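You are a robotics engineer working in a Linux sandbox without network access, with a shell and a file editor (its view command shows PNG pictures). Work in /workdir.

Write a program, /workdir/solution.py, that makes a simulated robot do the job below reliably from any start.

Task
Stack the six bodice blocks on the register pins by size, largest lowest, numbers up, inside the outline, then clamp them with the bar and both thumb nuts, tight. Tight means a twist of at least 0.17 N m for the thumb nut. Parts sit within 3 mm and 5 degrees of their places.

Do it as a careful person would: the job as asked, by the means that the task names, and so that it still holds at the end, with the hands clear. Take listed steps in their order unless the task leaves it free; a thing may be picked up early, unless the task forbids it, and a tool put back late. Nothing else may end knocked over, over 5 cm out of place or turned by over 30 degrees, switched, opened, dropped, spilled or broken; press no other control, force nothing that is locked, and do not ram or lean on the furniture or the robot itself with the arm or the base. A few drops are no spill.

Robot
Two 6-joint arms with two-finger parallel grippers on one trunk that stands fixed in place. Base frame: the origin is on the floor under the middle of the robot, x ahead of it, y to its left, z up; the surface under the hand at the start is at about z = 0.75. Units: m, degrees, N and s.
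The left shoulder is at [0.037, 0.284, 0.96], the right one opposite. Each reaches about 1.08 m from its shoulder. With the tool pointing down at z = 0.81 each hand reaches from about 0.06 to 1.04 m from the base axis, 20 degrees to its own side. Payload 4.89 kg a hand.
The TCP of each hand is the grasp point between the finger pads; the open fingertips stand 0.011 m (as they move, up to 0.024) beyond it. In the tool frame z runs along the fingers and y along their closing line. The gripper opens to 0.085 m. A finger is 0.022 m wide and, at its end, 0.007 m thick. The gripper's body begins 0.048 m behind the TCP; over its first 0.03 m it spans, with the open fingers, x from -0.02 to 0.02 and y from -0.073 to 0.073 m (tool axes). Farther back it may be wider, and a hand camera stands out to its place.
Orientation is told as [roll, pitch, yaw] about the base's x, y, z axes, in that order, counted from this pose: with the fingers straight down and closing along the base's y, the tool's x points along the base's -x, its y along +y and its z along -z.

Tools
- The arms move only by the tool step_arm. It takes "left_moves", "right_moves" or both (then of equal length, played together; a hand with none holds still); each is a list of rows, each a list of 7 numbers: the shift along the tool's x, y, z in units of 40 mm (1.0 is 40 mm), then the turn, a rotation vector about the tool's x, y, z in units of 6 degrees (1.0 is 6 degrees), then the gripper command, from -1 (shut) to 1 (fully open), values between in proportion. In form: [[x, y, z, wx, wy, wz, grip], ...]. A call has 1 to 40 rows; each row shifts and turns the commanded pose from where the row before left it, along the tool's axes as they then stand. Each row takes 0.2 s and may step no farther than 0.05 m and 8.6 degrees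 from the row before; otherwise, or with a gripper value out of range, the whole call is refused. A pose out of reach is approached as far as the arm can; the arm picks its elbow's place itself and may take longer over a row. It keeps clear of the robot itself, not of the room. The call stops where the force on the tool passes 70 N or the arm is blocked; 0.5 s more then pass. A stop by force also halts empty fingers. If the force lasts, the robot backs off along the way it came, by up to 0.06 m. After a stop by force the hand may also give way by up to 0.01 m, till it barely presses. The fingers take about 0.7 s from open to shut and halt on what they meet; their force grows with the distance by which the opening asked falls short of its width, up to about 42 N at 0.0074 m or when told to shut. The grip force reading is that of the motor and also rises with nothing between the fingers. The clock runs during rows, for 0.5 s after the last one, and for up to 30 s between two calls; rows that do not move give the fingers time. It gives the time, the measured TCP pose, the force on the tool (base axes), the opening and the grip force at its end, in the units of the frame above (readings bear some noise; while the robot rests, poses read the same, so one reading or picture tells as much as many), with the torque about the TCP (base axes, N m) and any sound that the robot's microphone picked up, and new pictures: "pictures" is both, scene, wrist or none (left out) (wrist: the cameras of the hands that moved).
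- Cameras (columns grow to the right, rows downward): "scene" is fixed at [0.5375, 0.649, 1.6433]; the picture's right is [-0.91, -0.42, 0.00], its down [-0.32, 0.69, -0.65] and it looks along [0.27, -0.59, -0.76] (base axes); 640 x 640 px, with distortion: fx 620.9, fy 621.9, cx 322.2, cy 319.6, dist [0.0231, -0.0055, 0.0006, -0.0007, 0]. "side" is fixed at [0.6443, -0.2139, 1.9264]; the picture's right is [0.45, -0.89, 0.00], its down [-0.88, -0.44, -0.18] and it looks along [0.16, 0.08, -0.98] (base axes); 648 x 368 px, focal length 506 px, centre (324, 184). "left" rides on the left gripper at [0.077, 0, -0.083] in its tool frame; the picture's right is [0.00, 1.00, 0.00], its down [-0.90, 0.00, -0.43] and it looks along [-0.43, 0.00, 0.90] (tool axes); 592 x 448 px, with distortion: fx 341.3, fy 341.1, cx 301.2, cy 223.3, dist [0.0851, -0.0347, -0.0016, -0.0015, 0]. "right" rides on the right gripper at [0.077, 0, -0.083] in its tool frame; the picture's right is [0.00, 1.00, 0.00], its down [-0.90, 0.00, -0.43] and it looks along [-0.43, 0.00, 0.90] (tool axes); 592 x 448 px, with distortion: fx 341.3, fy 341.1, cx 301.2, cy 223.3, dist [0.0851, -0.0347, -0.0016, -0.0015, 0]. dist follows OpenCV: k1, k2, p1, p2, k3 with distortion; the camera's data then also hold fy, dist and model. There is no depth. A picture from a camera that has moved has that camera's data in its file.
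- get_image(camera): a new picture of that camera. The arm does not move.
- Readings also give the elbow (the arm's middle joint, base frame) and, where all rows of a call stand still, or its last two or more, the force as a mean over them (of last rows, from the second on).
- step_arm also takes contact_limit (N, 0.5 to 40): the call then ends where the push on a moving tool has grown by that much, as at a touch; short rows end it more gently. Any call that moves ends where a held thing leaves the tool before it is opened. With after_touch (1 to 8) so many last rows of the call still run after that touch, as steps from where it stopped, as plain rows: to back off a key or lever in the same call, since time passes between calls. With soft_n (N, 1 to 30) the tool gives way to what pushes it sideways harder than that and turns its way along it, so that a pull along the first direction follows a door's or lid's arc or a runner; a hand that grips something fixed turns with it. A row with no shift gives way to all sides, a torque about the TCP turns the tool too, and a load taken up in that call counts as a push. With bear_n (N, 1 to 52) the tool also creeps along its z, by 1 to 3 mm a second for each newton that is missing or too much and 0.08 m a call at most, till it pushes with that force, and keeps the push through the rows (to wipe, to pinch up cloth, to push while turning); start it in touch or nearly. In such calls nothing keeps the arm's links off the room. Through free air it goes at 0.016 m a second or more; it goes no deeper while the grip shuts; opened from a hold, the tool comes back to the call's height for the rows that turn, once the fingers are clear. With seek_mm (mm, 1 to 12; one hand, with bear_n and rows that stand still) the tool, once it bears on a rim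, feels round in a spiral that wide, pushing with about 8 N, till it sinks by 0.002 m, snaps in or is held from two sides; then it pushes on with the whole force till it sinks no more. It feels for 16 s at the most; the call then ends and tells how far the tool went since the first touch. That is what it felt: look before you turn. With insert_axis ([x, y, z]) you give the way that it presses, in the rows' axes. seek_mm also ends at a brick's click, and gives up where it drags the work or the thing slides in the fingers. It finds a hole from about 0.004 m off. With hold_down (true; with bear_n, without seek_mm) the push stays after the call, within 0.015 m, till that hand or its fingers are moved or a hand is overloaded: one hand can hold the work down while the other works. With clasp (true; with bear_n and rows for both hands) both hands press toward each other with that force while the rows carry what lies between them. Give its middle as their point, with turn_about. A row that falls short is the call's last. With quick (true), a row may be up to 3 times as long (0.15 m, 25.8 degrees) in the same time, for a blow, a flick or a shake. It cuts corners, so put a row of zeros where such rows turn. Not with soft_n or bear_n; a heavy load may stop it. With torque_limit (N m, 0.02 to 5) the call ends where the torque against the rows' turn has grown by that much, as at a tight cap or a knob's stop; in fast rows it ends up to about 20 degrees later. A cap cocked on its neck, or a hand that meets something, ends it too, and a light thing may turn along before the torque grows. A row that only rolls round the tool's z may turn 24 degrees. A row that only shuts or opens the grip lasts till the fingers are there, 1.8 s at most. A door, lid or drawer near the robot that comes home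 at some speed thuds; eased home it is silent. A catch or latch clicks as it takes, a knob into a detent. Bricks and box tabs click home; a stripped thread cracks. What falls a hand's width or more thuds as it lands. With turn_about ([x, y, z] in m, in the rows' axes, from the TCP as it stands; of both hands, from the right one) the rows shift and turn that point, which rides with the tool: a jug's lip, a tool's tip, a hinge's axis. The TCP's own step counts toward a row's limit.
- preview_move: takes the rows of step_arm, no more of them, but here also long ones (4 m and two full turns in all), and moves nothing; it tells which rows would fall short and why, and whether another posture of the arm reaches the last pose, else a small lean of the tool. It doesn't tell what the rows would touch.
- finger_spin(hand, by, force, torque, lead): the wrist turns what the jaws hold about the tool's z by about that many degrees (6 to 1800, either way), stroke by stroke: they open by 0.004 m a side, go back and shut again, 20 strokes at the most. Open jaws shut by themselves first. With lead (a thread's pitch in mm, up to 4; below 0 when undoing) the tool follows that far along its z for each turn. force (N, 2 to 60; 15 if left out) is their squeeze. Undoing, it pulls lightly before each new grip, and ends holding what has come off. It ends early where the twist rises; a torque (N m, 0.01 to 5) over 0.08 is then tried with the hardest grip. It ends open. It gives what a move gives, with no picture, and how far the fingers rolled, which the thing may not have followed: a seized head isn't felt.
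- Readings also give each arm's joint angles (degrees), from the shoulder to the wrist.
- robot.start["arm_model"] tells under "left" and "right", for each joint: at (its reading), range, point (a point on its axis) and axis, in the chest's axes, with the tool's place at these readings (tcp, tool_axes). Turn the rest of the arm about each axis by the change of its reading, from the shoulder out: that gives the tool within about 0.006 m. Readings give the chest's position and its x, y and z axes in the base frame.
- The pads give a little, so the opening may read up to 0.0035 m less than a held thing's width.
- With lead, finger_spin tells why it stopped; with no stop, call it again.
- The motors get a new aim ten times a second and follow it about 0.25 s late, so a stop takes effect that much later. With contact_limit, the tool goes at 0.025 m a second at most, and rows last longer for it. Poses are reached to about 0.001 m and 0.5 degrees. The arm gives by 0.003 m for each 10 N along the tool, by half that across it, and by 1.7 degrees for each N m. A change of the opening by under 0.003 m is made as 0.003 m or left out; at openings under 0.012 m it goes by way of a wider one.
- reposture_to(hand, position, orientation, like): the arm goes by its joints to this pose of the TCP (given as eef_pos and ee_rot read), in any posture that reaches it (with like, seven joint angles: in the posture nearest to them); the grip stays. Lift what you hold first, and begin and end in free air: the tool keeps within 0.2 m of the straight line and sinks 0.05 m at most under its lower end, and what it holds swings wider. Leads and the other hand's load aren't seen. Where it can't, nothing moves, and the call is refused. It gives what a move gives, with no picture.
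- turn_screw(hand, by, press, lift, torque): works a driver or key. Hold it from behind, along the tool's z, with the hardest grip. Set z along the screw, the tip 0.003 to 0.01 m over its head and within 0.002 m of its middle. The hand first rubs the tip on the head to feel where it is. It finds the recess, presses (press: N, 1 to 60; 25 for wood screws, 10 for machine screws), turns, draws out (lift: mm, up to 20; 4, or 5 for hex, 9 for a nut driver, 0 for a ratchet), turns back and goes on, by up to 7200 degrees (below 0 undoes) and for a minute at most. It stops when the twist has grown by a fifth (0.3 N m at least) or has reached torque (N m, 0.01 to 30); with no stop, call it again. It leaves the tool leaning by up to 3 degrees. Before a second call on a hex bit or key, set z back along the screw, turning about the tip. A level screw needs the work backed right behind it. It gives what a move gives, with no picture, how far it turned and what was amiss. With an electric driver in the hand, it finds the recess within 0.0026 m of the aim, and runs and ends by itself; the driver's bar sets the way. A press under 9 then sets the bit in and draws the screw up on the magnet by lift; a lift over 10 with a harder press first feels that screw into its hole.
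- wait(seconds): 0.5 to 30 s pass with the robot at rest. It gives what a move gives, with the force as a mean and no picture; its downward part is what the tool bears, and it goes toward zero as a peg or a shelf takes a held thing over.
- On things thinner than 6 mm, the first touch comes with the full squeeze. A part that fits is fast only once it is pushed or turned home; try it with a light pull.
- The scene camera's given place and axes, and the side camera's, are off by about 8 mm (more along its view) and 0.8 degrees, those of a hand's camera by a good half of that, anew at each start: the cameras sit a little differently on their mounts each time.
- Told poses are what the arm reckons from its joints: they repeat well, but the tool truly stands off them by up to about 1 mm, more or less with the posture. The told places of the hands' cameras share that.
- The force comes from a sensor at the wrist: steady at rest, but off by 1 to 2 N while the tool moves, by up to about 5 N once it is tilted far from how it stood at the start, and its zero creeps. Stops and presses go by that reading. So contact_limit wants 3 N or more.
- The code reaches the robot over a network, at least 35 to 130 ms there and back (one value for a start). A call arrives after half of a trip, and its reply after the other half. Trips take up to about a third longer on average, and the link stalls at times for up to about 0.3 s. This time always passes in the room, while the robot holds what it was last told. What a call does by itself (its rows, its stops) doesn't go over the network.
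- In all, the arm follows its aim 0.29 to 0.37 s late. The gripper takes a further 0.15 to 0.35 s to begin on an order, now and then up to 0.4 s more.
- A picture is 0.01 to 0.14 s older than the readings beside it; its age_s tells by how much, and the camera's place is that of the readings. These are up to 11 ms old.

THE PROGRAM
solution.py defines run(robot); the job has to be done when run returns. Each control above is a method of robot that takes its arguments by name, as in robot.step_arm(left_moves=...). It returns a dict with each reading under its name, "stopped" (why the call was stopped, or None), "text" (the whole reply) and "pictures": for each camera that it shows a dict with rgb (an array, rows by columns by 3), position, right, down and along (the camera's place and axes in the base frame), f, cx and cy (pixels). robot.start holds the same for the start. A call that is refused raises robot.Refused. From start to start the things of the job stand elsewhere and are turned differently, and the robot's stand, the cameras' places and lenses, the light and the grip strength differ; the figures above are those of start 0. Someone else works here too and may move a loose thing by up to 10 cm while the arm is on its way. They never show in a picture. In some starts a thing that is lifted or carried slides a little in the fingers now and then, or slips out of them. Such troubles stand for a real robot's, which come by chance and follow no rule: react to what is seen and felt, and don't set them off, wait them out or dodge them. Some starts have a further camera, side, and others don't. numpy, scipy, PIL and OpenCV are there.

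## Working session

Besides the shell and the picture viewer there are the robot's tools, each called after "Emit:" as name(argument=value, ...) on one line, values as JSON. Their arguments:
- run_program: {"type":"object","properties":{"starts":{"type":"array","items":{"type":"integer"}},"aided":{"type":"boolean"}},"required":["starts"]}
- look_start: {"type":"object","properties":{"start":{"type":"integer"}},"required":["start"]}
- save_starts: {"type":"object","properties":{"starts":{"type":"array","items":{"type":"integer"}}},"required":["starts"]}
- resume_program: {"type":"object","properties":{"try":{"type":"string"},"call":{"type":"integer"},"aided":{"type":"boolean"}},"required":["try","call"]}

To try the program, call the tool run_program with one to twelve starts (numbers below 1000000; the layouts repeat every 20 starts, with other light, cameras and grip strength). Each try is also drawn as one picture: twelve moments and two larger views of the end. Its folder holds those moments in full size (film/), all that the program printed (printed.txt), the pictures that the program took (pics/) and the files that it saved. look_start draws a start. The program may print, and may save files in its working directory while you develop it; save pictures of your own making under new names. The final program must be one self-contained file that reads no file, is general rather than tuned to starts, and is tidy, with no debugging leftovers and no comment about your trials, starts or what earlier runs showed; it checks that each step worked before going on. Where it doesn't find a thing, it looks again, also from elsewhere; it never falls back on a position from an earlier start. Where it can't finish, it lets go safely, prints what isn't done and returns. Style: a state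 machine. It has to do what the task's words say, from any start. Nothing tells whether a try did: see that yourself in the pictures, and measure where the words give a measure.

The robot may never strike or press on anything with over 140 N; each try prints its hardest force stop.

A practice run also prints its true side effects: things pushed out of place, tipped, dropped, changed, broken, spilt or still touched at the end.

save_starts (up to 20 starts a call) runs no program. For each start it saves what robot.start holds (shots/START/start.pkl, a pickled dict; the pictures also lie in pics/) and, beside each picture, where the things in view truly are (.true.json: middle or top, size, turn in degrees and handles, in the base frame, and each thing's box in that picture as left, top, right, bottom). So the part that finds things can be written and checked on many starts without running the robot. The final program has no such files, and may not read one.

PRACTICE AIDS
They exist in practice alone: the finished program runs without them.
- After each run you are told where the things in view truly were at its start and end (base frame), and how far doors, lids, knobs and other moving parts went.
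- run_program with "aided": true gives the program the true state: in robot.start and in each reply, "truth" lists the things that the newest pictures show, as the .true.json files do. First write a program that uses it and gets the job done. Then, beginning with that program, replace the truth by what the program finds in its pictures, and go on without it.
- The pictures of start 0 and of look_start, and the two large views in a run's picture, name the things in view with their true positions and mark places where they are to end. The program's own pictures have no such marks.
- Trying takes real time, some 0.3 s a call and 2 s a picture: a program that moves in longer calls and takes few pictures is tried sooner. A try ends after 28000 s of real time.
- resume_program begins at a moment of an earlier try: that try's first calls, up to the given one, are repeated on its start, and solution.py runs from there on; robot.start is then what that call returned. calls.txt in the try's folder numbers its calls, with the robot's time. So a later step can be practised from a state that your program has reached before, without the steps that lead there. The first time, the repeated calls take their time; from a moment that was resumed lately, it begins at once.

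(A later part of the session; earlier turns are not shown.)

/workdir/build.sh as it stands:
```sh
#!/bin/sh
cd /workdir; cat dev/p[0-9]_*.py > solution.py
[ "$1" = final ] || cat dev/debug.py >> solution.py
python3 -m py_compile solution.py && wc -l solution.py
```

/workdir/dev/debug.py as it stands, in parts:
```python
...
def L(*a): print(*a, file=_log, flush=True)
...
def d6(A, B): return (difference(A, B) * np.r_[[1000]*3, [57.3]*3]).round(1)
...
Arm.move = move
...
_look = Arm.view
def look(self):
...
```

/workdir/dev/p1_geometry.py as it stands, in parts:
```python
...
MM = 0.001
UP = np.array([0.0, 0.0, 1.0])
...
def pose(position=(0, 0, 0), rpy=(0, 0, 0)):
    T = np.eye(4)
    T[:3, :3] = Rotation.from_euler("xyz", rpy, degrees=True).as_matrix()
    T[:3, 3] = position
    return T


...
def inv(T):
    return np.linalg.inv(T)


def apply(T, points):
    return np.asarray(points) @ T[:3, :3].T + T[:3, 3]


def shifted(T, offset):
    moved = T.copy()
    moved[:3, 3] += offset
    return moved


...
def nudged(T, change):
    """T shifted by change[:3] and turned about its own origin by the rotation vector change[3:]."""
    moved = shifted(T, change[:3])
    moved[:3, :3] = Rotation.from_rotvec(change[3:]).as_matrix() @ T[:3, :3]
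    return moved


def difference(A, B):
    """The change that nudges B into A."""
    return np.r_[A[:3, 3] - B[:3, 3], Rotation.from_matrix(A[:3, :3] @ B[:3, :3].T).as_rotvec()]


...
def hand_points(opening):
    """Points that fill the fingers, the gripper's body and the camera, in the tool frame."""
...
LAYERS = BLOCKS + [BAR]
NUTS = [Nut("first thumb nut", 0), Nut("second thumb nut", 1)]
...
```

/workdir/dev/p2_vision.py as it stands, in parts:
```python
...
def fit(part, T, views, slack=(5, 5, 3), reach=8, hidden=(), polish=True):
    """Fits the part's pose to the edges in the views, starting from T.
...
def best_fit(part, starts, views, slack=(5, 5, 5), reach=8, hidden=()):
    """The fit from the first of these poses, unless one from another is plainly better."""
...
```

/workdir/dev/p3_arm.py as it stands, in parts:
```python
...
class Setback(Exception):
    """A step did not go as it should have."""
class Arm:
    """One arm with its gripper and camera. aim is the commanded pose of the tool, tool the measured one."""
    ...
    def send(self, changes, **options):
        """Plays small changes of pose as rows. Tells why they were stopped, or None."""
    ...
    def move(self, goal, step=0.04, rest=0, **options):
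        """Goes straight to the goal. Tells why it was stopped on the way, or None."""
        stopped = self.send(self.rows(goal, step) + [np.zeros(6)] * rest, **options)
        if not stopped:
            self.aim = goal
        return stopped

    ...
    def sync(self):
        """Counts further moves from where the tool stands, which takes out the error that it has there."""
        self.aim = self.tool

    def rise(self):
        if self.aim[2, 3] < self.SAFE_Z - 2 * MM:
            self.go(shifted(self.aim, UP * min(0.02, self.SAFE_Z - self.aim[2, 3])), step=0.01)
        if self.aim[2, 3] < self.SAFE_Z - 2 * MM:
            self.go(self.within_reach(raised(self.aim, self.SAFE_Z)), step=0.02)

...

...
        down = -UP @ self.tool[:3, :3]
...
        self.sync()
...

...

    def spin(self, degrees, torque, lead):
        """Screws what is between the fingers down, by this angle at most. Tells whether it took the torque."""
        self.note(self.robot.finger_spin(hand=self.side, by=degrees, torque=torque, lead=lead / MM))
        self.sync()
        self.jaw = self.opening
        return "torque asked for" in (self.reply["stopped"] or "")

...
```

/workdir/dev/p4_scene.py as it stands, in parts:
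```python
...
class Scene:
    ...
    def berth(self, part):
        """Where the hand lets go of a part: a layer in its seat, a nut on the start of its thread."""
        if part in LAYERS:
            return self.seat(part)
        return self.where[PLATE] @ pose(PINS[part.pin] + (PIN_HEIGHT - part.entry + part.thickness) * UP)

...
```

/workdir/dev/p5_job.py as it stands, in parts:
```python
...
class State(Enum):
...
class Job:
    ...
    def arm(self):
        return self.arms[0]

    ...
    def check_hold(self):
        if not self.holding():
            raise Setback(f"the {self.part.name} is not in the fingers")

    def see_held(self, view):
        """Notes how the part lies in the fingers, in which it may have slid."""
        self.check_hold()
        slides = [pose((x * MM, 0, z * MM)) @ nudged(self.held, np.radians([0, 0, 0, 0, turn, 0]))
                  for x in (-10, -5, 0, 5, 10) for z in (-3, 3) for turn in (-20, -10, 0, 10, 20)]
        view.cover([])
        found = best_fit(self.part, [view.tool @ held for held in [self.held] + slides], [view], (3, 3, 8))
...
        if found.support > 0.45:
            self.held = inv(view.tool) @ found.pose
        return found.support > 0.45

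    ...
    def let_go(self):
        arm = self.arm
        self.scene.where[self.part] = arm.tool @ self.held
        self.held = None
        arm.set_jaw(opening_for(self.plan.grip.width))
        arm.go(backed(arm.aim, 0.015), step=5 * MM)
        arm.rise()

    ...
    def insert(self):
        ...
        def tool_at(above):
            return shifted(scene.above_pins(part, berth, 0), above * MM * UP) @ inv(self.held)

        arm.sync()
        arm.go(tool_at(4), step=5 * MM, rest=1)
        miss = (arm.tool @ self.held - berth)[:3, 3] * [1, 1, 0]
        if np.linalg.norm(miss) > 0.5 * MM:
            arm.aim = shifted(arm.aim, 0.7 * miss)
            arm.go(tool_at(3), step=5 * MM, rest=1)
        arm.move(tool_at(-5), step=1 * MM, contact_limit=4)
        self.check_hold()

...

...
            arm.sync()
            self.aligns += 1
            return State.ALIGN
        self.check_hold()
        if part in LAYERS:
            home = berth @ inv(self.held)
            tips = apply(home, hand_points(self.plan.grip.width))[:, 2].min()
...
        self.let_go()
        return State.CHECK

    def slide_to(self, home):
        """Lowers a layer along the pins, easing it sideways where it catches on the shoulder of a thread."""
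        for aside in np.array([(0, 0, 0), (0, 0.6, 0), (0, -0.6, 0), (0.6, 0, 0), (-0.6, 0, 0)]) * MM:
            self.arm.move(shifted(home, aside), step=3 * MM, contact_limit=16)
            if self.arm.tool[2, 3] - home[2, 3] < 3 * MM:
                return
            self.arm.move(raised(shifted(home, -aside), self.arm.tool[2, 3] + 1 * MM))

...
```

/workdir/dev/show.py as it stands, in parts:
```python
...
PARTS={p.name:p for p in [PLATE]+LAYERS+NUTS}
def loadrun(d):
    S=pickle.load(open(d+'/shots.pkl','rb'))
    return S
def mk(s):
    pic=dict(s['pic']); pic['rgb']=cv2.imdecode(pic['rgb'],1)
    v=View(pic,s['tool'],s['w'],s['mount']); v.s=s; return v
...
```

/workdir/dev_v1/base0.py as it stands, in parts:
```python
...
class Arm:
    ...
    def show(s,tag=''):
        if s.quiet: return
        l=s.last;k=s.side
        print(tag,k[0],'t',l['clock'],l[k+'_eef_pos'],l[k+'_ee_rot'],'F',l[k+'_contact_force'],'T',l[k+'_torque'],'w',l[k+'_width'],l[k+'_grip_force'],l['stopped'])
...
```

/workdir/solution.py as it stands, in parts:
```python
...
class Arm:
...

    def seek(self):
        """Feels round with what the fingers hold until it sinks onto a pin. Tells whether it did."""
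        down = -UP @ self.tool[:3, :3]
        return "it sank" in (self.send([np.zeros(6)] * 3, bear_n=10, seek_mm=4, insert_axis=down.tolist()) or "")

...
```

```bash
cd /workdir && python3 - <<'EOF'
p='dev/p3_arm.py'; s=open(p).read()
old=s[s.index("    def seek(self):"):s.index("    def spin(self")]
s=s.replace(old,'''    def seek(self, force):
        """Feels round with what the fingers hold until it sinks onto the pins. Tells whether it did."""
        down = -UP @ self.tool[:3, :3]
        stopped = self.send([np.zeros(6)] * 3, bear_n=force, seek_mm=3.5, insert_axis=down.tolist())
        self.sync()
        return "it sank" in (stopped or "")

    def pull_up(self, length):
        """Lifts what the fingers hold, with little force. Tells whether it came."""
        return not self.move(shifted(self.aim, length * UP), step=3 * MM, contact_limit=12)

''')
open(p,'w').write(s)

p='dev/p5_job.py'; s=open(p).read()
old=s[s.index("        arm.move(tool_at(-5), step=1 * MM"):s.index("    def slide_to")]
s=s.replace(old,'''        arm.move(tool_at(-5), step=1 * MM, contact_limit=4)
        self.check_hold()

        def entered():
            return arm.tool[2, 3] < tool_at(-3)[2, 3]

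        if not (entered() or arm.seek(10 if part in NUTS else 6) or entered()) and arm.pull_up(12 * MM):
            arm.sync()
            self.aligns += 1
            return State.ALIGN
        self.check_hold()
        if part in LAYERS:
            home = berth @ inv(self.held)
            tips = apply(home, hand_points(self.plan.grip.width))[:, 2].min()
            height = home[2, 3] + max(0, berth[2, 3] - part.thickness - tips)
            self.slide_to(shifted(arm.aim, UP * min(0, height - arm.aim[2, 3])))
        self.let_go()
        return State.CHECK

''')
s=s.replace('''        self.check_hold()
        arm.rise()
        self.check_hold()
        return State.ALIGN if rest''','''        self.check_hold()
        if not arm.pull_up(20 * MM):
            self.check_hold()
            self.let_go()
            raise Setback(f"the {part.name} is caught on something")
        arm.rise()
        self.check_hold()
        return State.ALIGN if rest''')
s=s.replace('''        if found.support > 0.45:
            self.held = inv(view.tool) @ found.pose''','''        # One picture tells depth poorly, so the last estimate stands unless the picture speaks against it.
        unmoved = fit(self.part, view.tool @ self.held, [view], (0.4, 0.4, 0.5), 3)
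        if unmoved.score > found.score - 0.05:
            found = unmoved
        if found.support > 0.45:
            self.held = inv(view.tool) @ found.pose''')
open(p,'w').write(s)

p='dev/debug.py'; s=open(p).read()
if '_seek' not in s:
    s=s.replace("_look = Arm.view","""_seek = Arm.seek
def seek(self, force):
    a = self.tool; r = _seek(self, force); L(f"    #{CALLS[0]} SEEK {r} t{self.reply['clock']:.0f} went {d6(self.tool, a)} {(self.reply['stopped'] or 'None')[28:110]}"); return r
Arm.seek = seek
_look = Arm.view""")
open(p,'w').write(s)
EOF
cat > dev/t20.py <<'EOF'
import sys; sys.argv=sys.argv[:1]; exec(open('dev/show.py').read())
for run,i in (('022_start130',91),('022_start130',102),('022_start116',91),('022_start124',119),('022_start101',71),('022_start114',36),('022_start114',61),('022_start114',81),('022_start125',31),('022_start125',71),('022_start125',96),('022_start114',138),('022_start127',119)):
    S=loadrun('runs/'+run); held=h0=S[i]['held']; part=PARTS[S[i]['part']]; out=''
    for k in (1,2):
        view=mk(S[i+k])
        slides = [pose((x * MM, 0, z * MM)) @ nudged(held, np.radians([0, 0, 0, 0, turn, 0])) for x in (-10, -5, 0, 5, 10) for z in (-3, 3) for turn in (-20, -10, 0, 10, 20)]
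        found = best_fit(part, [view.tool @ h for h in [held] + slides], [view], (3, 3, 8))
        un = fit(part, view.tool @ held, [view], (0.4, 0.4, 0.5), 3); a,b=found.score,un.score
        if un.score>found.score-0.05: found=un
        held=inv(view.tool)@found.pose
        out+=f" | loose {a:.2f} tight {b:.2f} {(difference(held,h0)*np.r_[[1000]*3,[57.3]*3]).round(1)}"
    print(run,part.name,out)
EOF
python3 dev/t20.py; ./build.sh
```

```text
022_start130 clamp bar  | loose 0.72 tight 0.66 [-0.5  0.6  0.2 -0.9  0.3  0.6] | loose 0.66 tight 0.56 [ 0.5  0.7 -1.8  0.2  2.   0.4]
022_start130 clamp bar  | loose 0.68 tight 0.65 [-0.3  0.5 -0.1 -0.   0.1 -0.7] | loose 0.60 tight 0.54 [-1.9  0.6  1.4 -0.1 -0.3 -0.5]
022_start116 clamp bar  | loose 0.71 tight 0.65 [ 2.4  0.5 -3.5 -0.4  2.4 -0.3] | loose 0.64 tight 0.50 [ 1.1  0.6 -1.9  0.3  1.6 -0.1]
022_start124 clamp bar  | loose 0.74 tight 0.75 [ 0.2 -0.1  0.3 -0.   0.1  0.3] | loose 0.64 tight 0.66 [ 0.1 -0.   0.3 -0.   0.3  0.5]
022_start101 block 10  | loose 0.86 tight 0.11 [-4.4  0.   1.3  0.8 -7.  -1.1] | loose 0.93 tight 0.91 [-4.2  0.1  0.9  0.8 -6.8 -1.1]
022_start114 block 18  | loose 0.72 tight 0.30 [-0.5  0.6 -0.3 -0.3  3.6 -0. ] | loose 0.70 tight 0.69 [-0.5  0.6 -0.3 -0.3  3.7  0. ]
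022_start114 block 14  | loose 0.74 tight 0.32 [-0.9  0.5 -0.1 -0.5  3.7  0.6] | loose 0.77 tight 0.77 [-1.   0.5 -0.1 -0.5  3.7  0.6]
022_start114 block 10  | loose 0.77 tight 0.19 [ 5.4  0.7 -0.  -0.7  7.5 -0.8] | loose 0.74 tight 0.74 [ 5.4  0.8  0.  -0.6  7.4 -0.7]
022_start125 block 18  | loose 0.72 tight 0.24 [ 1.3 -0.2  0.1 -0.1 -4.9  0. ] | loose 0.73 tight 0.76 [ 1.3 -0.1 -0.   0.1 -4.8  0. ]
022_start125 block 10  | loose 0.77 tight 0.18 [-2.6  0.4  0.7 -0.1 -3.9 -0.3] | loose 0.80 tight 0.79 [-2.4  0.5  0.5 -0.1 -3.7 -0.3]
022_start125 block 8  | loose 0.79 tight 0.20 [-2.7 -0.1  1.5  0.3 -4.4 -0.9] | loose 0.83 tight 0.82 [-2.5 -0.   1.2  0.4 -4.2 -0.8]
022_start114 first thumb nut  | loose 0.94 tight 0.47 [ 0.5  0.  -1.6 -0.9 -5.6  0.2] | loose 0.93 tight 0.93 [ 0.5  0.1 -1.6 -0.9 -5.7  0.2]
022_start127 second thumb nut  | loose 0.93 tight 0.41 [ 0.3 -1.2 -0.6  0.1  3.6 -0. ] | loose 0.95 tight 0.93 [ 0.3 -1.1 -0.6  0.   3.5 -0.1]
1598 solution.py
```

```bash
cd /workdir && sed -i 's/unmoved.score > found.score - 0.05/unmoved.score > found.score - 0.2/' dev/p5_job.py && ./build.sh
```

```text
1598 solution.py
```

Emit:
run_program(starts=[124,130,141,143,146,151,152,153,155,157,159,154])

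```text
start 124: the program ran to its end; ended at 1115 s after 332 calls; force stops 0; side effects: none; picture: runs/025_start124/film.png
truly, at the start (base frame, m): register plate middle [0.79, 0.19, 0.785], turned -90.0 degrees; bodice block middle [0.827, 0.428, 0.77], turned -87.0 degrees; bodice block middle [0.779, 0.05, 0.77], turned -92.0 degrees; bodice block middle [0.835, 0.34, 0.77], turned -83.0 degrees; bodice block middle [0.777, -0.134, 0.77], turned -91.0 degrees; bodice block middle [0.814, 0.524, 0.77], turned -82.0 degrees; bodice block middle [0.776, -0.038, 0.77], turned -87.0 degrees; clamp bar middle [0.724, 0.379, 0.771], turned 6.0 degrees; thumb nut middle [0.679, 0.158, 0.757], turned -94.0 degrees; thumb nut middle [0.63, 0.036, 0.757], turned 95.0 degrees; top rail middle [0.688, -0.325, 0.772], turned -90.0 degrees; nut parts board middle [0.748, -0.042, 0.758], turned -90.0 degrees; binding reel middle [0.791, -0.242, 0.786], turned 0.0 degrees; binding reel middle [0.791, -0.296, 0.786], turned 0.0 degrees; reel parts board middle [0.748, -0.35, 0.758], turned -90.0 degrees; binding reel middle [0.791, -0.35, 0.786], turned 0.0 degrees
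truly, at the end (base frame, m): register plate middle [0.79, 0.19, 0.785], turned -90.0 degrees; bodice block middle [0.798, 0.19, 0.769], turned -89.0 degrees; bodice block middle [0.797, 0.191, 0.775], turned -90.0 degrees; bodice block middle [0.796, 0.191, 0.781], turned -90.0 degrees; bodice block middle [0.796, 0.193, 0.787], turned -90.0 degrees; bodice block middle [0.796, 0.193, 0.793], turned -90.0 degrees; bodice block middle [0.795, 0.194, 0.799], turned -90.0 degrees; clamp bar middle [0.787, 0.2, 0.806], turned -90.0 degrees; thumb nut middle [0.76, 0.2, 0.817], turned -96.0 degrees; thumb nut middle [0.814, 0.2, 0.817], turned 78.0 degrees; end knob middle [0.688, -0.468, 0.769], turned -90.0 degrees; top rail middle [0.688, -0.325, 0.772], turned -90.0 degrees; binding reel middle [0.791, -0.458, 0.786], turned 0.0 degrees; binding reel middle [0.791, -0.404, 0.786], turned 0.0 degrees; reel parts board middle [0.748, -0.35, 0.758], turned -90.0 degrees; binding reel middle [0.791, -0.35, 0.786], turned 0.0 degrees
Done: the stack is clamped and both nuts are tight.

start 130: the program ran to its end; ended at 1131 s after 339 calls; force stops 0; side effects: none; picture: runs/025_start130/film.png
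truly, at the start (base frame, m): register plate middle [0.824, 0.138, 0.785], turned -94.0 degrees; bodice block middle [0.867, 0.377, 0.77], turned -87.0 degrees; bodice block middle [0.829, 0.0, 0.77], turned -92.0 degrees; bodice block middle [0.876, 0.289, 0.77], turned -83.0 degrees; bodice block middle [0.827, -0.184, 0.77], turned -91.0 degrees; bodice block middle [0.855, 0.473, 0.77], turned -82.0 degrees; bodice block middle [0.826, -0.088, 0.77], turned -87.0 degrees; clamp bar middle [0.765, 0.328, 0.771], turned 6.0 degrees; thumb nut middle [0.701, 0.137, 0.757], turned -65.0 degrees; thumb nut middle [0.702, -0.076, 0.766], turned -111.0 degrees; bar parts board middle [0.835, 0.375, 0.758], turned -84.0 degrees; top rail middle [0.738, -0.375, 0.772], turned -90.0 degrees
truly, at the end (base frame, m): register plate middle [0.824, 0.138, 0.785], turned -94.0 degrees; bodice block middle [0.832, 0.137, 0.769], turned -94.0 degrees; bodice block middle [0.832, 0.138, 0.775], turned -94.0 degrees; bodice block middle [0.831, 0.138, 0.781], turned -94.0 degrees; bodice block middle [0.83, 0.139, 0.787], turned -94.0 degrees; bodice block middle [0.83, 0.14, 0.793], turned -94.0 degrees; bodice block middle [0.829, 0.141, 0.799], turned -94.0 degrees; clamp bar middle [0.822, 0.148, 0.806], turned 86.0 degrees; thumb nut middle [0.849, 0.146, 0.817], turned -71.0 degrees; thumb nut middle [0.795, 0.15, 0.817], turned -98.0 degrees; end knob middle [0.738, -0.518, 0.769], turned -90.0 degrees; top rail middle [0.738, -0.375, 0.772], turned -90.0 degrees
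Done: the stack is clamped and both nuts are tight.

start 141: the program ran to its end; ended at 1308 s after 347 calls; force stops 0; side effects: none; picture: runs/025_start141/film.png
truly, at the start (base frame, m): register plate middle [0.829, 0.19, 0.785], turned -98.0 degrees; bodice block middle [0.872, 0.431, 0.77], turned -89.0 degrees; bodice block middle [0.829, 0.05, 0.77], turned -92.0 degrees; bodice block middle [0.878, 0.343, 0.77], turned -85.0 degrees; bodice block middle [0.827, -0.134, 0.77], turned -91.0 degrees; bodice block middle [0.861, 0.527, 0.77], turned -84.0 degrees; bodice block middle [0.826, -0.038, 0.77], turned -87.0 degrees; clamp bar middle [0.768, 0.384, 0.771], turned 4.0 degrees; thumb nut middle [0.707, 0.095, 0.766], turned 170.0 degrees; thumb nut middle [0.678, -0.025, 0.762], turned -92.0 degrees; top rail middle [0.738, -0.325, 0.772], turned -90.0 degrees; binding reel middle [0.841, -0.242, 0.786], turned 0.0 degrees; binding reel middle [0.841, -0.296, 0.786], turned 0.0 degrees; reel parts board middle [0.798, -0.35, 0.758], turned -90.0 degrees; binding reel middle [0.841, -0.35, 0.786], turned 0.0 degrees; end knob middle [0.738, -0.468, 0.769], turned -90.0 degrees
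truly, at the end (base frame, m): register plate middle [0.829, 0.191, 0.785], turned -98.0 degrees; bodice block middle [0.837, 0.19, 0.769], turned -98.0 degrees; bodice block middle [0.836, 0.19, 0.775], turned -98.0 degrees; bodice block middle [0.836, 0.191, 0.781], turned -98.0 degrees; bodice block middle [0.835, 0.192, 0.787], turned -98.0 degrees; bodice block middle [0.835, 0.192, 0.793], turned -98.0 degrees; bodice block middle [0.834, 0.194, 0.799], turned -98.0 degrees; clamp bar middle [0.827, 0.201, 0.806], turned -98.0 degrees; thumb nut middle [0.8, 0.205, 0.817], turned 164.0 degrees; thumb nut middle [0.854, 0.197, 0.817], turned 14.0 degrees; end knob middle [0.738, -0.468, 0.769], turned -90.0 degrees; top rail middle [0.738, -0.325, 0.772], turned -90.0 degrees
Done: the stack is clamped and both nuts are tight.

start 143: the program ran to its end; ended at 1857 s after 389 calls; force stops 0; side effects: none; picture: runs/025_start143/film.png
truly, at the start (base frame, m): register plate middle [0.725, 0.135, 0.785], turned -89.0 degrees; bodice block middle [0.723, 0.368, 0.77], turned -94.0 degrees; bodice block middle [0.729, 0.0, 0.77], turned -92.0 degrees; bodice block middle [0.721, 0.28, 0.77], turned -90.0 degrees; bodice block middle [0.727, -0.183, 0.77], turned -91.0 degrees; bodice block middle [0.721, 0.465, 0.77], turned -89.0 degrees; bodice block middle [0.726, -0.088, 0.77], turned -87.0 degrees; clamp bar middle [0.615, 0.331, 0.771], turned -1.0 degrees; thumb nut middle [0.618, 0.018, 0.766], turned 165.0 degrees; thumb nut middle [0.584, -0.06, 0.76], turned -51.0 degrees; top rail middle [0.638, -0.375, 0.772], turned -90.0 degrees; binding reel middle [0.741, -0.292, 0.786], turned 0.0 degrees; nut parts board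 middle [0.698, -0.092, 0.758], turned -90.0 degrees; binding reel middle [0.741, -0.346, 0.786], turned 0.0 degrees; bar parts board middle [0.691, 0.37, 0.758], turned -91.0 degrees; binding reel middle [0.741, -0.4, 0.786], turned 0.0 degrees
truly, at the end (base frame, m): register plate middle [0.725, 0.135, 0.785], turned -89.0 degrees; bodice block middle [0.733, 0.135, 0.769], turned -88.0 degrees; bodice block middle [0.732, 0.136, 0.775], turned -88.0 degrees; bodice block middle [0.732, 0.137, 0.781], turned -88.0 degrees; bodice block middle [0.731, 0.137, 0.787], turned -89.0 degrees; bodice block middle [0.73, 0.137, 0.793], turned -89.0 degrees; bodice block middle [0.73, 0.138, 0.799], turned -89.0 degrees; clamp bar middle [0.722, 0.144, 0.806], turned -89.0 degrees; thumb nut middle [0.749, 0.145, 0.817], turned 170.0 degrees; thumb nut middle [0.695, 0.144, 0.817], turned 134.0 degrees; end knob middle [0.638, -0.518, 0.769], turned -90.0 degrees; top rail middle [0.638, -0.375, 0.772], turned -90.0 degrees; binding reel middle [0.741, -0.508, 0.786], turned 0.0 degrees; binding reel middle [0.741, -0.454, 0.786], turned 0.0 degrees; reel parts board middle [0.698, -0.4, 0.758], turned -90.0 degrees; binding reel middle [0.741, -0.4, 0.786], turned 0.0 degrees
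Done: the stack is clamped and both nuts are tight.

start 146: the program ran to its end; ended at 806 s after 322 calls; force stops 0; side effects: none; picture: runs/025_start146/film.png
truly, at the start (base frame, m): register plate middle [0.815, 0.093, 0.785], turned -92.0 degrees; bodice block middle [0.909, 0.329, 0.77], turned -92.0 degrees; bodice block middle [0.829, -0.05, 0.77], turned -92.0 degrees; bodice block middle [0.91, 0.241, 0.77], turned -88.0 degrees; bodice block middle [0.827, -0.234, 0.77], turned -91.0 degrees; bodice block middle [0.905, 0.426, 0.77], turned -87.0 degrees; bodice block middle [0.826, -0.138, 0.77], turned -87.0 degrees; clamp bar middle [0.803, 0.289, 0.771], turned 1.0 degrees; thumb nut middle [0.702, 0.006, 0.761], turned -158.0 degrees; thumb nut middle [0.723, -0.188, 0.766], turned 124.0 degrees; top rail middle [0.738, -0.425, 0.772], turned -90.0 degrees; nut parts board middle [0.798, -0.142, 0.758], turned -90.0 degrees
truly, at the end (base frame, m): register plate middle [0.815, 0.093, 0.785], turned -92.0 degrees; bodice block middle [0.823, 0.093, 0.769], turned -92.0 degrees; bodice block middle [0.822, 0.093, 0.775], turned -92.0 degrees; bodice block middle [0.822, 0.094, 0.781], turned -92.0 degrees; bodice block middle [0.864, 0.048, 0.772], turned 120.0 degrees; bodice block middle [0.905, 0.426, 0.77], turned -87.0 degrees; bodice block middle [0.826, -0.138, 0.77], turned -87.0 degrees; clamp bar middle [0.803, 0.289, 0.771], turned 1.0 degrees; thumb nut middle [0.702, 0.006, 0.761], turned -158.0 degrees; thumb nut middle [0.723, -0.188, 0.766], turned 124.0 degrees; top rail middle [0.738, -0.425, 0.772], turned -90.0 degrees; end knob middle [0.738, -0.568, 0.769], turned -90.0 degrees;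 reel parts board middle [0.798, -0.45, 0.758], turned -90.0 degrees
align: the right arm did not get there: stopped in row 9 (right hand): the held thing left the tool; the commanded pose is now the measured one
find: the left arm did not get there: it fell short
Not done: the block 12 is not in place; the block 10 is not in place; the block 8 is not in place; the clamp bar is not in place; the first thumb nut is not in place; the second thumb nut is not in place; the first thumb nut is not tight; the second thumb nut is not tight

start 151: the program ran to its end; ended at 1295 s after 355 calls; force stops 0; side effects: none; picture: runs/025_start151/film.png
truly, at the start (base frame, m): register plate middle [0.708, 0.243, 0.785], turned -92.0 degrees; bodice block middle [0.715, 0.483, 0.77], turned -90.0 degrees; bodice block middle [0.724, 0.1, 0.77], turned -93.0 degrees; bodice block middle [0.719, 0.395, 0.77], turned -86.0 degrees; bodice block middle [0.717, -0.083, 0.77], turned -92.0 degrees; bodice block middle [0.706, 0.579, 0.77], turned -85.0 degrees; bodice block middle [0.719, 0.013, 0.77], turned -88.0 degrees; clamp bar middle [0.61, 0.438, 0.771], turned 3.0 degrees; thumb nut middle [0.613, 0.127, 0.766], turned 175.0 degrees; thumb nut middle [0.597, 0.063, 0.766], turned 89.0 degrees; top rail middle [0.638, -0.275, 0.772], turned -90.0 degrees; binding reel middle [0.741, -0.192, 0.786], turned 0.0 degrees; binding reel middle [0.741, -0.246, 0.786], turned 0.0 degrees; nut parts board middle [0.69, 0.01, 0.758], turned -91.0 degrees; binding reel middle [0.741, -0.3, 0.786], turned 0.0 degrees; reel parts board middle [0.698, -0.3, 0.758], turned -90.0 degrees
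truly, at the end (base frame, m): register plate middle [0.708, 0.243, 0.785], turned -92.0 degrees; bodice block middle [0.716, 0.243, 0.769], turned -91.0 degrees; bodice block middle [0.715, 0.244, 0.775], turned -92.0 degrees; bodice block middle [0.715, 0.244, 0.781], turned -92.0 degrees; bodice block middle [0.714, 0.245, 0.787], turned -91.0 degrees; bodice block middle [0.714, 0.245, 0.793], turned -92.0 degrees; bodice block middle [0.713, 0.247, 0.799], turned -92.0 degrees; clamp bar middle [0.705, 0.253, 0.806], turned -92.0 degrees; thumb nut middle [0.678, 0.254, 0.817], turned -178.0 degrees; thumb nut middle [0.732, 0.252, 0.817], turned 89.0 degrees; end knob middle [0.638, -0.418, 0.769], turned -90.0 degrees; bar parts board middle [0.683, 0.482, 0.758], turned -87.0 degrees; binding reel middle [0.741, -0.408, 0.786], turned 0.0 degrees; top rail middle [0.638, -0.275, 0.772], turned -90.0 degrees; binding reel middle [0.741, -0.354, 0.786], turned 0.0 degrees; reel rack base middle [0.75, -0.585, 0.767], turned -90.0 degrees
pick: the left arm did not get there: stopped in row 3 (left hand): the held thing left the tool; the commanded pose is now the measured one
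Done: the stack is clamped and both nuts are tight.

start 152: the program ran to its end; ended at 1266 s after 339 calls; force stops 0; side effects: none; picture: runs/025_start152/film.png
truly, at the start (base frame, m): register plate middle [0.713, 0.145, 0.785], turned -89.0 degrees; bodice block middle [0.726, 0.371, 0.77], turned -92.0 degrees; bodice block middle [0.729, 0.0, 0.77], turned -92.0 degrees; bodice block middle [0.727, 0.282, 0.77], turned -88.0 degrees; bodice block middle [0.727, -0.184, 0.77], turned -91.0 degrees; bodice block middle [0.722, 0.467, 0.77], turned -87.0 degrees; bodice block middle [0.726, -0.088, 0.77], turned -87.0 degrees; clamp bar middle [0.62, 0.33, 0.771], turned 1.0 degrees; thumb nut middle [0.646, -0.038, 0.766], turned 0.0 degrees; thumb nut middle [0.572, -0.156, 0.757], turned -30.0 degrees; binding reel middle [0.741, -0.292, 0.786], turned 0.0 degrees; binding reel middle [0.741, -0.346, 0.786], turned 0.0 degrees; binding reel middle [0.741, -0.4, 0.786], turned 0.0 degrees; top rail middle [0.638, -0.375, 0.772], turned -90.0 degrees; reel parts board middle [0.698, -0.4, 0.758], turned -90.0 degrees; binding reel middle [0.741, -0.454, 0.786], turned 0.0 degrees
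truly, at the end (base frame, m): register plate middle [0.712, 0.145, 0.785], turned -90.0 degrees; bodice block middle [0.72, 0.146, 0.769], turned -89.0 degrees; bodice block middle [0.72, 0.146, 0.775], turned -89.0 degrees; bodice block middle [0.719, 0.147, 0.781], turned -89.0 degrees; bodice block middle [0.719, 0.147, 0.787], turned -90.0 degrees; bodice block middle [0.718, 0.148, 0.793], turned -89.0 degrees; bodice block middle [0.718, 0.149, 0.799], turned -89.0 degrees; clamp bar middle [0.709, 0.155, 0.806], turned -90.0 degrees; thumb nut middle [0.682, 0.155, 0.817], turned 0.0 degrees; thumb nut middle [0.736, 0.156, 0.817], turned -26.0 degrees; end knob middle [0.638, -0.518, 0.769], turned -90.0 degrees; top rail middle [0.638, -0.375, 0.772], turned -90.0 degrees; binding reel middle [0.741, -0.508, 0.786], turned 0.0 degrees; binding reel middle [0.741, -0.454, 0.786], turned 0.0 degrees; reel parts board middle [0.698, -0.4, 0.758], turned -90.0 degrees; binding reel middle [0.741, -0.4, 0.786], turned 0.0 degrees
Done: the stack is clamped and both nuts are tight.

start 153: the program ran to its end; ended at 1193 s after 343 calls; force stops 0; side effects: none; picture: runs/025_start153/film.png
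truly, at the start (base frame, m): register plate middle [0.737, 0.185, 0.785], turned -88.0 degrees; bodice block middle [0.738, 0.424, 0.77], turned -92.0 degrees; bodice block middle [0.729, 0.05, 0.77], turned -92.0 degrees; bodice block middle [0.738, 0.335, 0.77], turned -88.0 degrees; bodice block middle [0.727, -0.134, 0.77], turned -91.0 degrees; bodice block middle [0.734, 0.52, 0.77], turned -87.0 degrees; bodice block middle [0.726, -0.038, 0.77], turned -87.0 degrees; clamp bar middle [0.631, 0.384, 0.771], turned 1.0 degrees; thumb nut middle [0.603, 0.226, 0.757], turned 51.0 degrees; thumb nut middle [0.642, 0.004, 0.766], turned 57.0 degrees; bar parts board middle [0.706, 0.425, 0.758], turned -89.0 degrees; top rail middle [0.638, -0.325, 0.772], turned -90.0 degrees; binding reel middle [0.741, -0.242, 0.786], turned 0.0 degrees; nut parts board middle [0.698, -0.042, 0.758], turned -90.0 degrees; binding reel middle [0.741, -0.296, 0.786], turned 0.0 degrees; binding reel middle [0.741, -0.35, 0.786], turned 0.0 degrees
truly, at the end (base frame, m): register plate middle [0.736, 0.185, 0.785], turned -88.0 degrees; bodice block middle [0.744, 0.185, 0.769], turned -88.0 degrees; bodice block middle [0.744, 0.186, 0.775], turned -88.0 degrees; bodice block middle [0.743, 0.187, 0.781], turned -88.0 degrees; bodice block middle [0.742, 0.187, 0.787], turned -88.0 degrees; bodice block middle [0.742, 0.188, 0.793], turned -87.0 degrees; bodice block middle [0.741, 0.189, 0.799], turned -88.0 degrees; clamp bar middle [0.733, 0.195, 0.806], turned -87.0 degrees; thumb nut middle [0.76, 0.196, 0.817], turned 59.0 degrees; thumb nut middle [0.706, 0.194, 0.817], turned 63.0 degrees; end knob middle [0.638, -0.468, 0.769], turned -90.0 degrees; top rail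 middle [0.638, -0.325, 0.772], turned -90.0 degrees; binding reel middle [0.741, -0.458, 0.786], turned 0.0 degrees; bar parts board middle [0.706, 0.425, 0.758], turned -89.0 degrees; binding reel middle [0.741, -0.404, 0.786], turned 0.0 degrees; reel parts board middle [0.698, -0.35, 0.758], turned -90.0 degrees
Done: the stack is clamped and both nuts are tight.

start 155: the program ran to its end; ended at 1201 s after 357 calls; force stops 0; side effects: none; picture: runs/025_start155/film.png
truly, at the start (base frame, m): register plate middle [0.791, 0.238, 0.785], turned 86.0 degrees; bodice block middle [0.832, 0.467, 0.77], turned -95.0 degrees; bodice block middle [0.829, 0.1, 0.77], turned -92.0 degrees; bodice block middle [0.829, 0.378, 0.77], turned -91.0 degrees; bodice block middle [0.827, -0.083, 0.77], turned -91.0 degrees; bodice block middle [0.831, 0.563, 0.77], turned -90.0 degrees; bodice block middle [0.826, 0.012, 0.77], turned -87.0 degrees; clamp bar middle [0.724, 0.431, 0.771], turned -2.0 degrees; thumb nut middle [0.685, 0.033, 0.761], turned -69.0 degrees; thumb nut middle [0.741, -0.057, 0.766], turned -94.0 degrees; bar parts board middle [0.8, 0.469, 0.758], turned -92.0 degrees; top rail middle [0.738, -0.275, 0.772], turned -90.0 degrees; binding reel middle [0.841, -0.192, 0.786], turned 0.0 degrees; binding reel middle [0.841, -0.246, 0.786], turned 0.0 degrees; reel parts board middle [0.798, -0.3, 0.758], turned -90.0 degrees
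truly, at the end (base frame, m): register plate middle [0.791, 0.238, 0.785], turned 85.0 degrees; bodice block middle [0.782, 0.238, 0.769], turned 85.0 degrees; bodice block middle [0.783, 0.238, 0.775], turned 86.0 degrees; bodice block middle [0.784, 0.237, 0.781], turned 85.0 degrees; bodice block middle [0.784, 0.237, 0.787], turned 85.0 degrees; bodice block middle [0.785, 0.235, 0.793], turned 85.0 degrees; bodice block middle [0.785, 0.235, 0.799], turned 85.0 degrees; clamp bar middle [0.792, 0.228, 0.806], turned -95.0 degrees; thumb nut middle [0.766, 0.23, 0.817], turned 109.0 degrees; thumb nut middle [0.82, 0.225, 0.817], turned -84.0 degrees; end knob middle [0.738, -0.418, 0.769], turned -90.0 degrees; bar parts board middle [0.8, 0.469, 0.758], turned -92.0 degrees; top rail middle [0.738, -0.275, 0.772], turned -90.0 degrees
Done: the stack is clamped and both nuts are tight.

start 157: the program ran to its end; ended at 1123 s after 335 calls; force stops 0; side effects: none; picture: runs/025_start157/film.png
truly, at the start (base frame, m): register plate middle [0.677, 0.185, 0.785], turned -92.0 degrees; bodice block middle [0.689, 0.435, 0.77], turned -93.0 degrees; bodice block middle [0.679, 0.05, 0.77], turned -92.0 degrees; bodice block middle [0.687, 0.347, 0.77], turned -89.0 degrees; bodice block middle [0.677, -0.134, 0.77], turned -91.0 degrees; bodice block middle [0.686, 0.532, 0.77], turned -88.0 degrees; bodice block middle [0.676, -0.038, 0.77], turned -87.0 degrees; clamp bar middle [0.581, 0.397, 0.771], turned 0.0 degrees; thumb nut middle [0.559, 0.25, 0.757], turned -127.0 degrees; thumb nut middle [0.533, -0.024, 0.759], turned -57.0 degrees; bar parts board middle [0.657, 0.437, 0.758], turned -90.0 degrees; binding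 reel middle [0.691, -0.242, 0.786], turned 0.0 degrees; binding reel middle [0.691, -0.296, 0.786], turned 0.0 degrees; top rail middle [0.588, -0.325, 0.772], turned -90.0 degrees; binding reel middle [0.691, -0.35, 0.786], turned 0.0 degrees; nut parts board middle [0.648, -0.042, 0.758], turned -90.0 degrees
truly, at the end (base frame, m): register plate middle [0.676, 0.185, 0.785], turned -92.0 degrees; bodice block middle [0.684, 0.185, 0.769], turned -91.0 degrees; bodice block middle [0.683, 0.185, 0.775], turned -92.0 degrees; bodice block middle [0.683, 0.187, 0.781], turned -91.0 degrees; bodice block middle [0.683, 0.187, 0.787], turned -92.0 degrees; bodice block middle [0.681, 0.188, 0.793], turned -92.0 degrees; bodice block middle [0.682, 0.189, 0.799], turned -92.0 degrees; clamp bar middle [0.673, 0.195, 0.806], turned -92.0 degrees; thumb nut middle [0.646, 0.196, 0.817], turned -140.0 degrees; thumb nut middle [0.7, 0.194, 0.817], turned -48.0 degrees; end knob middle [0.588, -0.468, 0.769], turned -90.0 degrees; binding reel middle [0.691, -0.458, 0.786], turned 0.0 degrees; top rail middle [0.588, -0.325, 0.772], turned -90.0 degrees; bar parts board middle [0.657, 0.437, 0.758], turned -90.0 degrees; binding reel middle [0.691, -0.404, 0.786], turned 0.0 degrees; binding reel middle [0.691, -0.35, 0.786], turned 0.0 degrees
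Done: the stack is clamped and both nuts are tight.

start 159: the program ran to its end; ended at 1298 s after 341 calls; force stops 0; side effects: none; picture: runs/025_start159/film.png
truly, at the start (base frame, m): register plate middle [0.735, 0.089, 0.785], turned -93.0 degrees; bodice block middle [0.775, 0.33, 0.77], turned -97.0 degrees; bodice block middle [0.729, -0.05, 0.77], turned -92.0 degrees; bodice block middle [0.768, 0.242, 0.77], turned -93.0 degrees; bodice block middle [0.727, -0.234, 0.77], turned -91.0 degrees; bodice block middle [0.779, 0.426, 0.77], turned -92.0 degrees; bodice block middle [0.726, -0.138, 0.77], turned -87.0 degrees; clamp bar middle [0.665, 0.299, 0.771], turned -4.0 degrees; thumb nut middle [0.622, -0.057, 0.766], turned -90.0 degrees; thumb nut middle [0.578, -0.201, 0.762], turned 95.0 degrees; top rail middle [0.638, -0.425, 0.772], turned -90.0 degrees; binding reel middle [0.741, -0.342, 0.786], turned 0.0 degrees; binding reel middle [0.741, -0.396, 0.786], turned 0.0 degrees; nut parts board middle [0.698, -0.142, 0.758], turned -90.0 degrees; binding reel middle [0.741, -0.45, 0.786], turned 0.0 degrees; reel parts board middle [0.698, -0.45, 0.758], turned -90.0 degrees
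truly, at the end (base frame, m): register plate middle [0.735, 0.089, 0.785], turned -93.0 degrees; bodice block middle [0.744, 0.088, 0.769], turned -93.0 degrees; bodice block middle [0.742, 0.088, 0.775], turned -93.0 degrees; bodice block middle [0.742, 0.089, 0.781], turned -93.0 degrees; bodice block middle [0.741, 0.09, 0.787], turned -93.0 degrees; bodice block middle [0.741, 0.091, 0.793], turned -93.0 degrees; bodice block middle [0.74, 0.091, 0.799], turned -93.0 degrees; clamp bar middle [0.733, 0.098, 0.806], turned -93.0 degrees; thumb nut middle [0.706, 0.1, 0.817], turned -93.0 degrees; thumb nut middle [0.76, 0.097, 0.817], turned -45.0 degrees; top rail middle [0.638, -0.425, 0.772], turned -90.0 degrees; end knob middle [0.638, -0.568, 0.769], turned -90.0 degrees; binding reel middle [0.741, -0.504, 0.786], turned 0.0 degrees; reel parts board middle [0.698, -0.45, 0.758], turned -90.0 degrees; binding reel middle [0.741, -0.45, 0.786], turned 0.0 degrees; binding reel middle [0.741, -0.558, 0.786], turned 0.0 degrees
Done: the stack is clamped and both nuts are tight.

start 154: the program ran to its end; ended at 1186 s after 371 calls; force stops 0; side effects: none; picture: runs/025_start154/film.png
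truly, at the start (base frame, m): register plate middle [0.908, 0.192, 0.785], turned 87.0 degrees; bodice block middle [0.798, 0.443, 0.77], turned -93.0 degrees; bodice block middle [0.779, 0.05, 0.77], turned -92.0 degrees; bodice block middle [0.797, 0.354, 0.77], turned -89.0 degrees; bodice block middle [0.777, -0.134, 0.77], turned -91.0 degrees; bodice block middle [0.796, 0.539, 0.77], turned -88.0 degrees; bodice block middle [0.776, -0.038, 0.77], turned -87.0 degrees; clamp bar middle [0.691, 0.404, 0.771], turned 0.0 degrees; thumb nut middle [0.672, 0.043, 0.766], turned -90.0 degrees; thumb nut middle [0.62, 0.041, 0.757], turned -86.0 degrees; top rail middle [0.688, -0.325, 0.772], turned -90.0 degrees; binding reel middle [0.791, -0.242, 0.786], turned 0.0 degrees; nut parts board middle [0.748, -0.042, 0.758], turned -90.0 degrees; binding reel middle [0.791, -0.296, 0.786], turned 0.0 degrees; bar parts board middle [0.766, 0.444, 0.758], turned -90.0 degrees; binding reel middle [0.791, -0.35, 0.786], turned 0.0 degrees
truly, at the end (base frame, m): register plate middle [0.908, 0.192, 0.785], turned 87.0 degrees; bodice block middle [0.9, 0.192, 0.769], turned 87.0 degrees; bodice block middle [0.901, 0.191, 0.775], turned 87.0 degrees; bodice block middle [0.901, 0.191, 0.781], turned 87.0 degrees; bodice block middle [0.902, 0.189, 0.787], turned 87.0 degrees; bodice block middle [0.903, 0.19, 0.793], turned 87.0 degrees; bodice block middle [0.903, 0.188, 0.799], turned 87.0 degrees; clamp bar middle [0.91, 0.182, 0.806], turned -93.0 degrees; thumb nut middle [0.938, 0.18, 0.817], turned -93.0 degrees; thumb nut middle [0.884, 0.183, 0.817], turned -89.0 degrees; end knob middle [0.688, -0.468, 0.769], turned -90.0 degrees; top rail middle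 [0.688, -0.325, 0.772], turned -90.0 degrees; binding reel middle [0.791, -0.458, 0.786], turned 0.0 degrees; bar parts board middle [0.766, 0.444, 0.758], turned -90.0 degrees; binding reel middle [0.791, -0.404, 0.786], turned 0.0 degrees; reel parts board middle [0.748, -0.35, 0.758], turned -90.0 degrees
Done: the stack is clamped and both nuts are tight.
```

```bash
cd /workdir && rm -rf runs/*/pics; awk '/FIND block 12/{f=1} f' runs/025_start146/log.txt | cut -c1-190 | sed -n '1,42p'; grep -h "SEEK" runs/025_*/log.txt | cut -c1-120 | awk '{print $3}' | sort | uniq -c
```

```text
FIND block 12 #119 t259
    fit block 12 [56, 57, 58] sup 0.77 h 0.80 w 0.64 vis 1.00 [ 818.6 -226.   772.9] yaw -91.1 tilt 0.4 d [ 0.6  0.7 -0.8 -0.4 -0.2 -0.1]
    plan right rpy [-0. -4. -1.] grip [ 0. -4. 90.] [ 7.9 14.1 12.2] joints [ 4. 70. -5.  1.] rest False cpu 0.2
PICK block 12 #124 t272
    fit block 12 [59, 60] sup 0.82 h 0.84 w 0.82 vis 1.00 [ 818.6 -226.   772.6] yaw -91.2 tilt 0.9 d [-0.  -0.  -0.3 -0.2 -0.5 -0.1]
    #130 r t283 to [ 832.4 -234.2  785. ] el 71 err [ 0.1 -0.7 -0.5 -0.1  0.3 -0.3] F [-0.6, 0.6, 0.2] w 0.0653 g 0.1 5 
    #132 r t288 to [ 832.4 -234.2  805. ] el 70 err [-0.  -0.6 -0.5 -0.   0.1 -0.3] F [-0.8, 0.3, -0.9] w 0.0507 g 29.9 12 
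ALIGN block 12 #134 t290
    #135 r t292 to [842.7  22.  885. ] el 18 err [ 0.7 -0.4 -0.8 -0.  -0.2 -0.1] F [-0.5, -0.3, -0.2] w 0.0395 g 0.1  row 9 (right hand): the held thing left the tool; the commanded 
  !! Setback('the right arm did not get there: stopped in row 9 (right hand): the held thing left the tool; the commanded pose is now the measured one')
RECOVER block 12 #135 t292
FIND block 12 #135 t292
    fit block 12 [61, 62, 63] sup 0.12 h 0.03 w 0.07 vis 1.00 [828.7  31.6 774.5] yaw -94.8 tilt 0.8 d [-0.2  0.7  1.5 -0.7 -0.4 -2.1]
    fit block 12 [61, 62, 63] sup 0.39 h 0.20 w 0.32 vis 1.00 [ 820.3 -132.2  770.4] yaw -89.3 tilt 3.1 d [ 0.2 -1.1 -2.6  1.5  2.8  0.7]
    fit block 12 [61, 62, 63] sup 0.35 h 0.01 w 0.26 vis 1.00 [852.7  46.5 773. ] yaw -56.9 tilt 6.0 d [ 0.7 -0.4  0.   5.2  2.9  3. ]
    fit block 12 [61, 62, 63] sup 0.31 h 0.15 w 0.30 vis 1.00 [837.9  37.7 771.6] yaw -52.3 tilt 5.4 d [ 1.  -0.4 -1.4  4.5  3.  -2.3]
    fit block 12 [61, 62, 63] sup 0.40 h 0.30 w 0.28 vis 0.96 [832.4 158.1 769.5] yaw -87.0 tilt 2.4 d [ 1.5  2.1 -3.5  1.9  1.4  3. ]
    fit block 12 [61, 62, 63] sup 0.38 h 0.06 w 0.38 vis 1.00 [851.7  46.9 774.6] yaw -54.7 tilt 6.6 d [0.4 0.  1.6 6.5 1.2 0.1]
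    fit block 12 [61, 62, 63] sup 0.39 h 0.26 w 0.27 vis 1.00 [815.9 106.1 776.1] yaw -93.3 tilt 3.5 d [-1.5 -0.8  3.1 -2.  -2.9 -3.2]
    best_fit block 12 [61, 62, 63] sup 0.41 h 0.26 w 0.28 vis 0.96 [832.9 158.5 769. ] yaw -86.8 tilt 2.8 d [ 0.5  0.4 -0.5  0.1  0.5  0.2]
    best_fit block 12 [61, 62, 63] sup 0.45 h 0.19 w 0.37 vis 1.00 [ 820.4 -133.2  768.7] yaw -87.8 tilt 1.7 d [ 0.1 -1.  -1.7 -1.2 -1.1  1.5]
    best_fit block 12 [61, 62, 63] sup 0.40 h 0.09 w 0.38 vis 1.00 [851.9  47.1 775. ] yaw -54.6 tilt 7.1 d [ 0.2  0.1  0.4  0.6 -1.1  0.1]
    search [64, 65, 66, 67, 68, 69, 70, 71, 72, 73, 74, 75] 
       block 8 [ 817.9 -132.8  774.6] yaw -87.1 tilt 0.0 
       clamp bar [803.2 288.3 774.1] yaw 0.8 tilt 0.0 
       register plate [812.2 102.2 765.3] yaw -92.6 tilt 0.2 
       block 10 [894.1 429.5 777.2] yaw -87.2 tilt 0.1
    cpu 9.1
FIND block 12 #153 t333
    fit block 12 [76, 77, 78] sup 0.14 h 0.04 w 0.07 vis 1.00 [830.6  30.5 768.4] yaw -93.9 tilt 3.2 d [ 1.7 -0.4 -4.6  2.8 -1.7 -1.2]
    fit block 12 [76, 77, 78] sup 0.57 h 0.13 w 0.51 vis 0.94 [ 819.3 -133.6  768.4] yaw -87.0 tilt 1.9 d [ 2.  -2.5 -4.6 -1.9 -0.5  3. ]
    fit block 12 [76, 77, 78] sup 0.38 h 0.03 w 0.34 vis 1.00 [852.2  46.7 773.8] yaw -57.1 tilt 6.1 d [-1.1 -0.2  0.8  5.6  2.6  2.8]
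    fit block 12 [76, 77, 78] sup 0.33 h 0.16 w 0.14 vis 1.00 [812.4 104.9 776.9] yaw -90.0 tilt 6.5 d [-1.5  0.   3.9  3.4  5.5  0.2]
    fit block 12 [76, 77, 78] sup 0.38 h 0.02 w 0.33 vis 1.00 [852.1  46.5 773.8] yaw -57.5 tilt 6.2 d [ 0.2 -0.4  0.8  5.5  2.9  2.5]
    fit block 12 [76, 77, 78] sup 0.57 h 0.13 w 0.51 vis 0.94 [ 819.4 -133.6  768.5] yaw -87.1 tilt 1.9 d [ 0.5 -2.5 -4.5 -1.9 -0.3  2.9]
    fit block 12 [76, 77, 78] sup 0.33 h 0.21 w 0.22 vis 1.00 [817.4  99.2 774.6] yaw -92.5 tilt 4.4 d [ 0.4  0.3  1.6 -2.3 -3.7 -2.4]
    best_fit block 12 [76, 77, 78] sup 0.57 h 0.13 w 0.52 vis 0.94 [ 819.3 -133.7  768.3] yaw -87.1 tilt 1.9 d [ 0.  -0.1 -0.1 -0.   0.2 -0.1]
    best_fit block 12 [76, 77, 78] sup 0.57 h 0.13 w 0.52 vis 0.94 [ 819.3 -133.7  768.3] yaw -87.1 tilt 1.9 d [-0.  -0.1 -0.1 -0.   0.1 -0.1]
    best_fit block 12 [76, 77, 78] sup 0.39 h 0.03 w 0.37 vis 1.00 [851.9  46.8 774.3] yaw -56.3 tilt 6.4 d [-0.4  0.1  0.5  0.6 -0.8  0.8]
    search [79, 80, 81, 82, 83, 84, 85, 86, 87, 88, 89, 90] 
       block 8 [ 817.9 -132.5  774.3] yaw -87.0 tilt 0.0 
       clamp bar [803.4 288.  773.8] yaw 0.8 tilt 0.0 
      6 True
```

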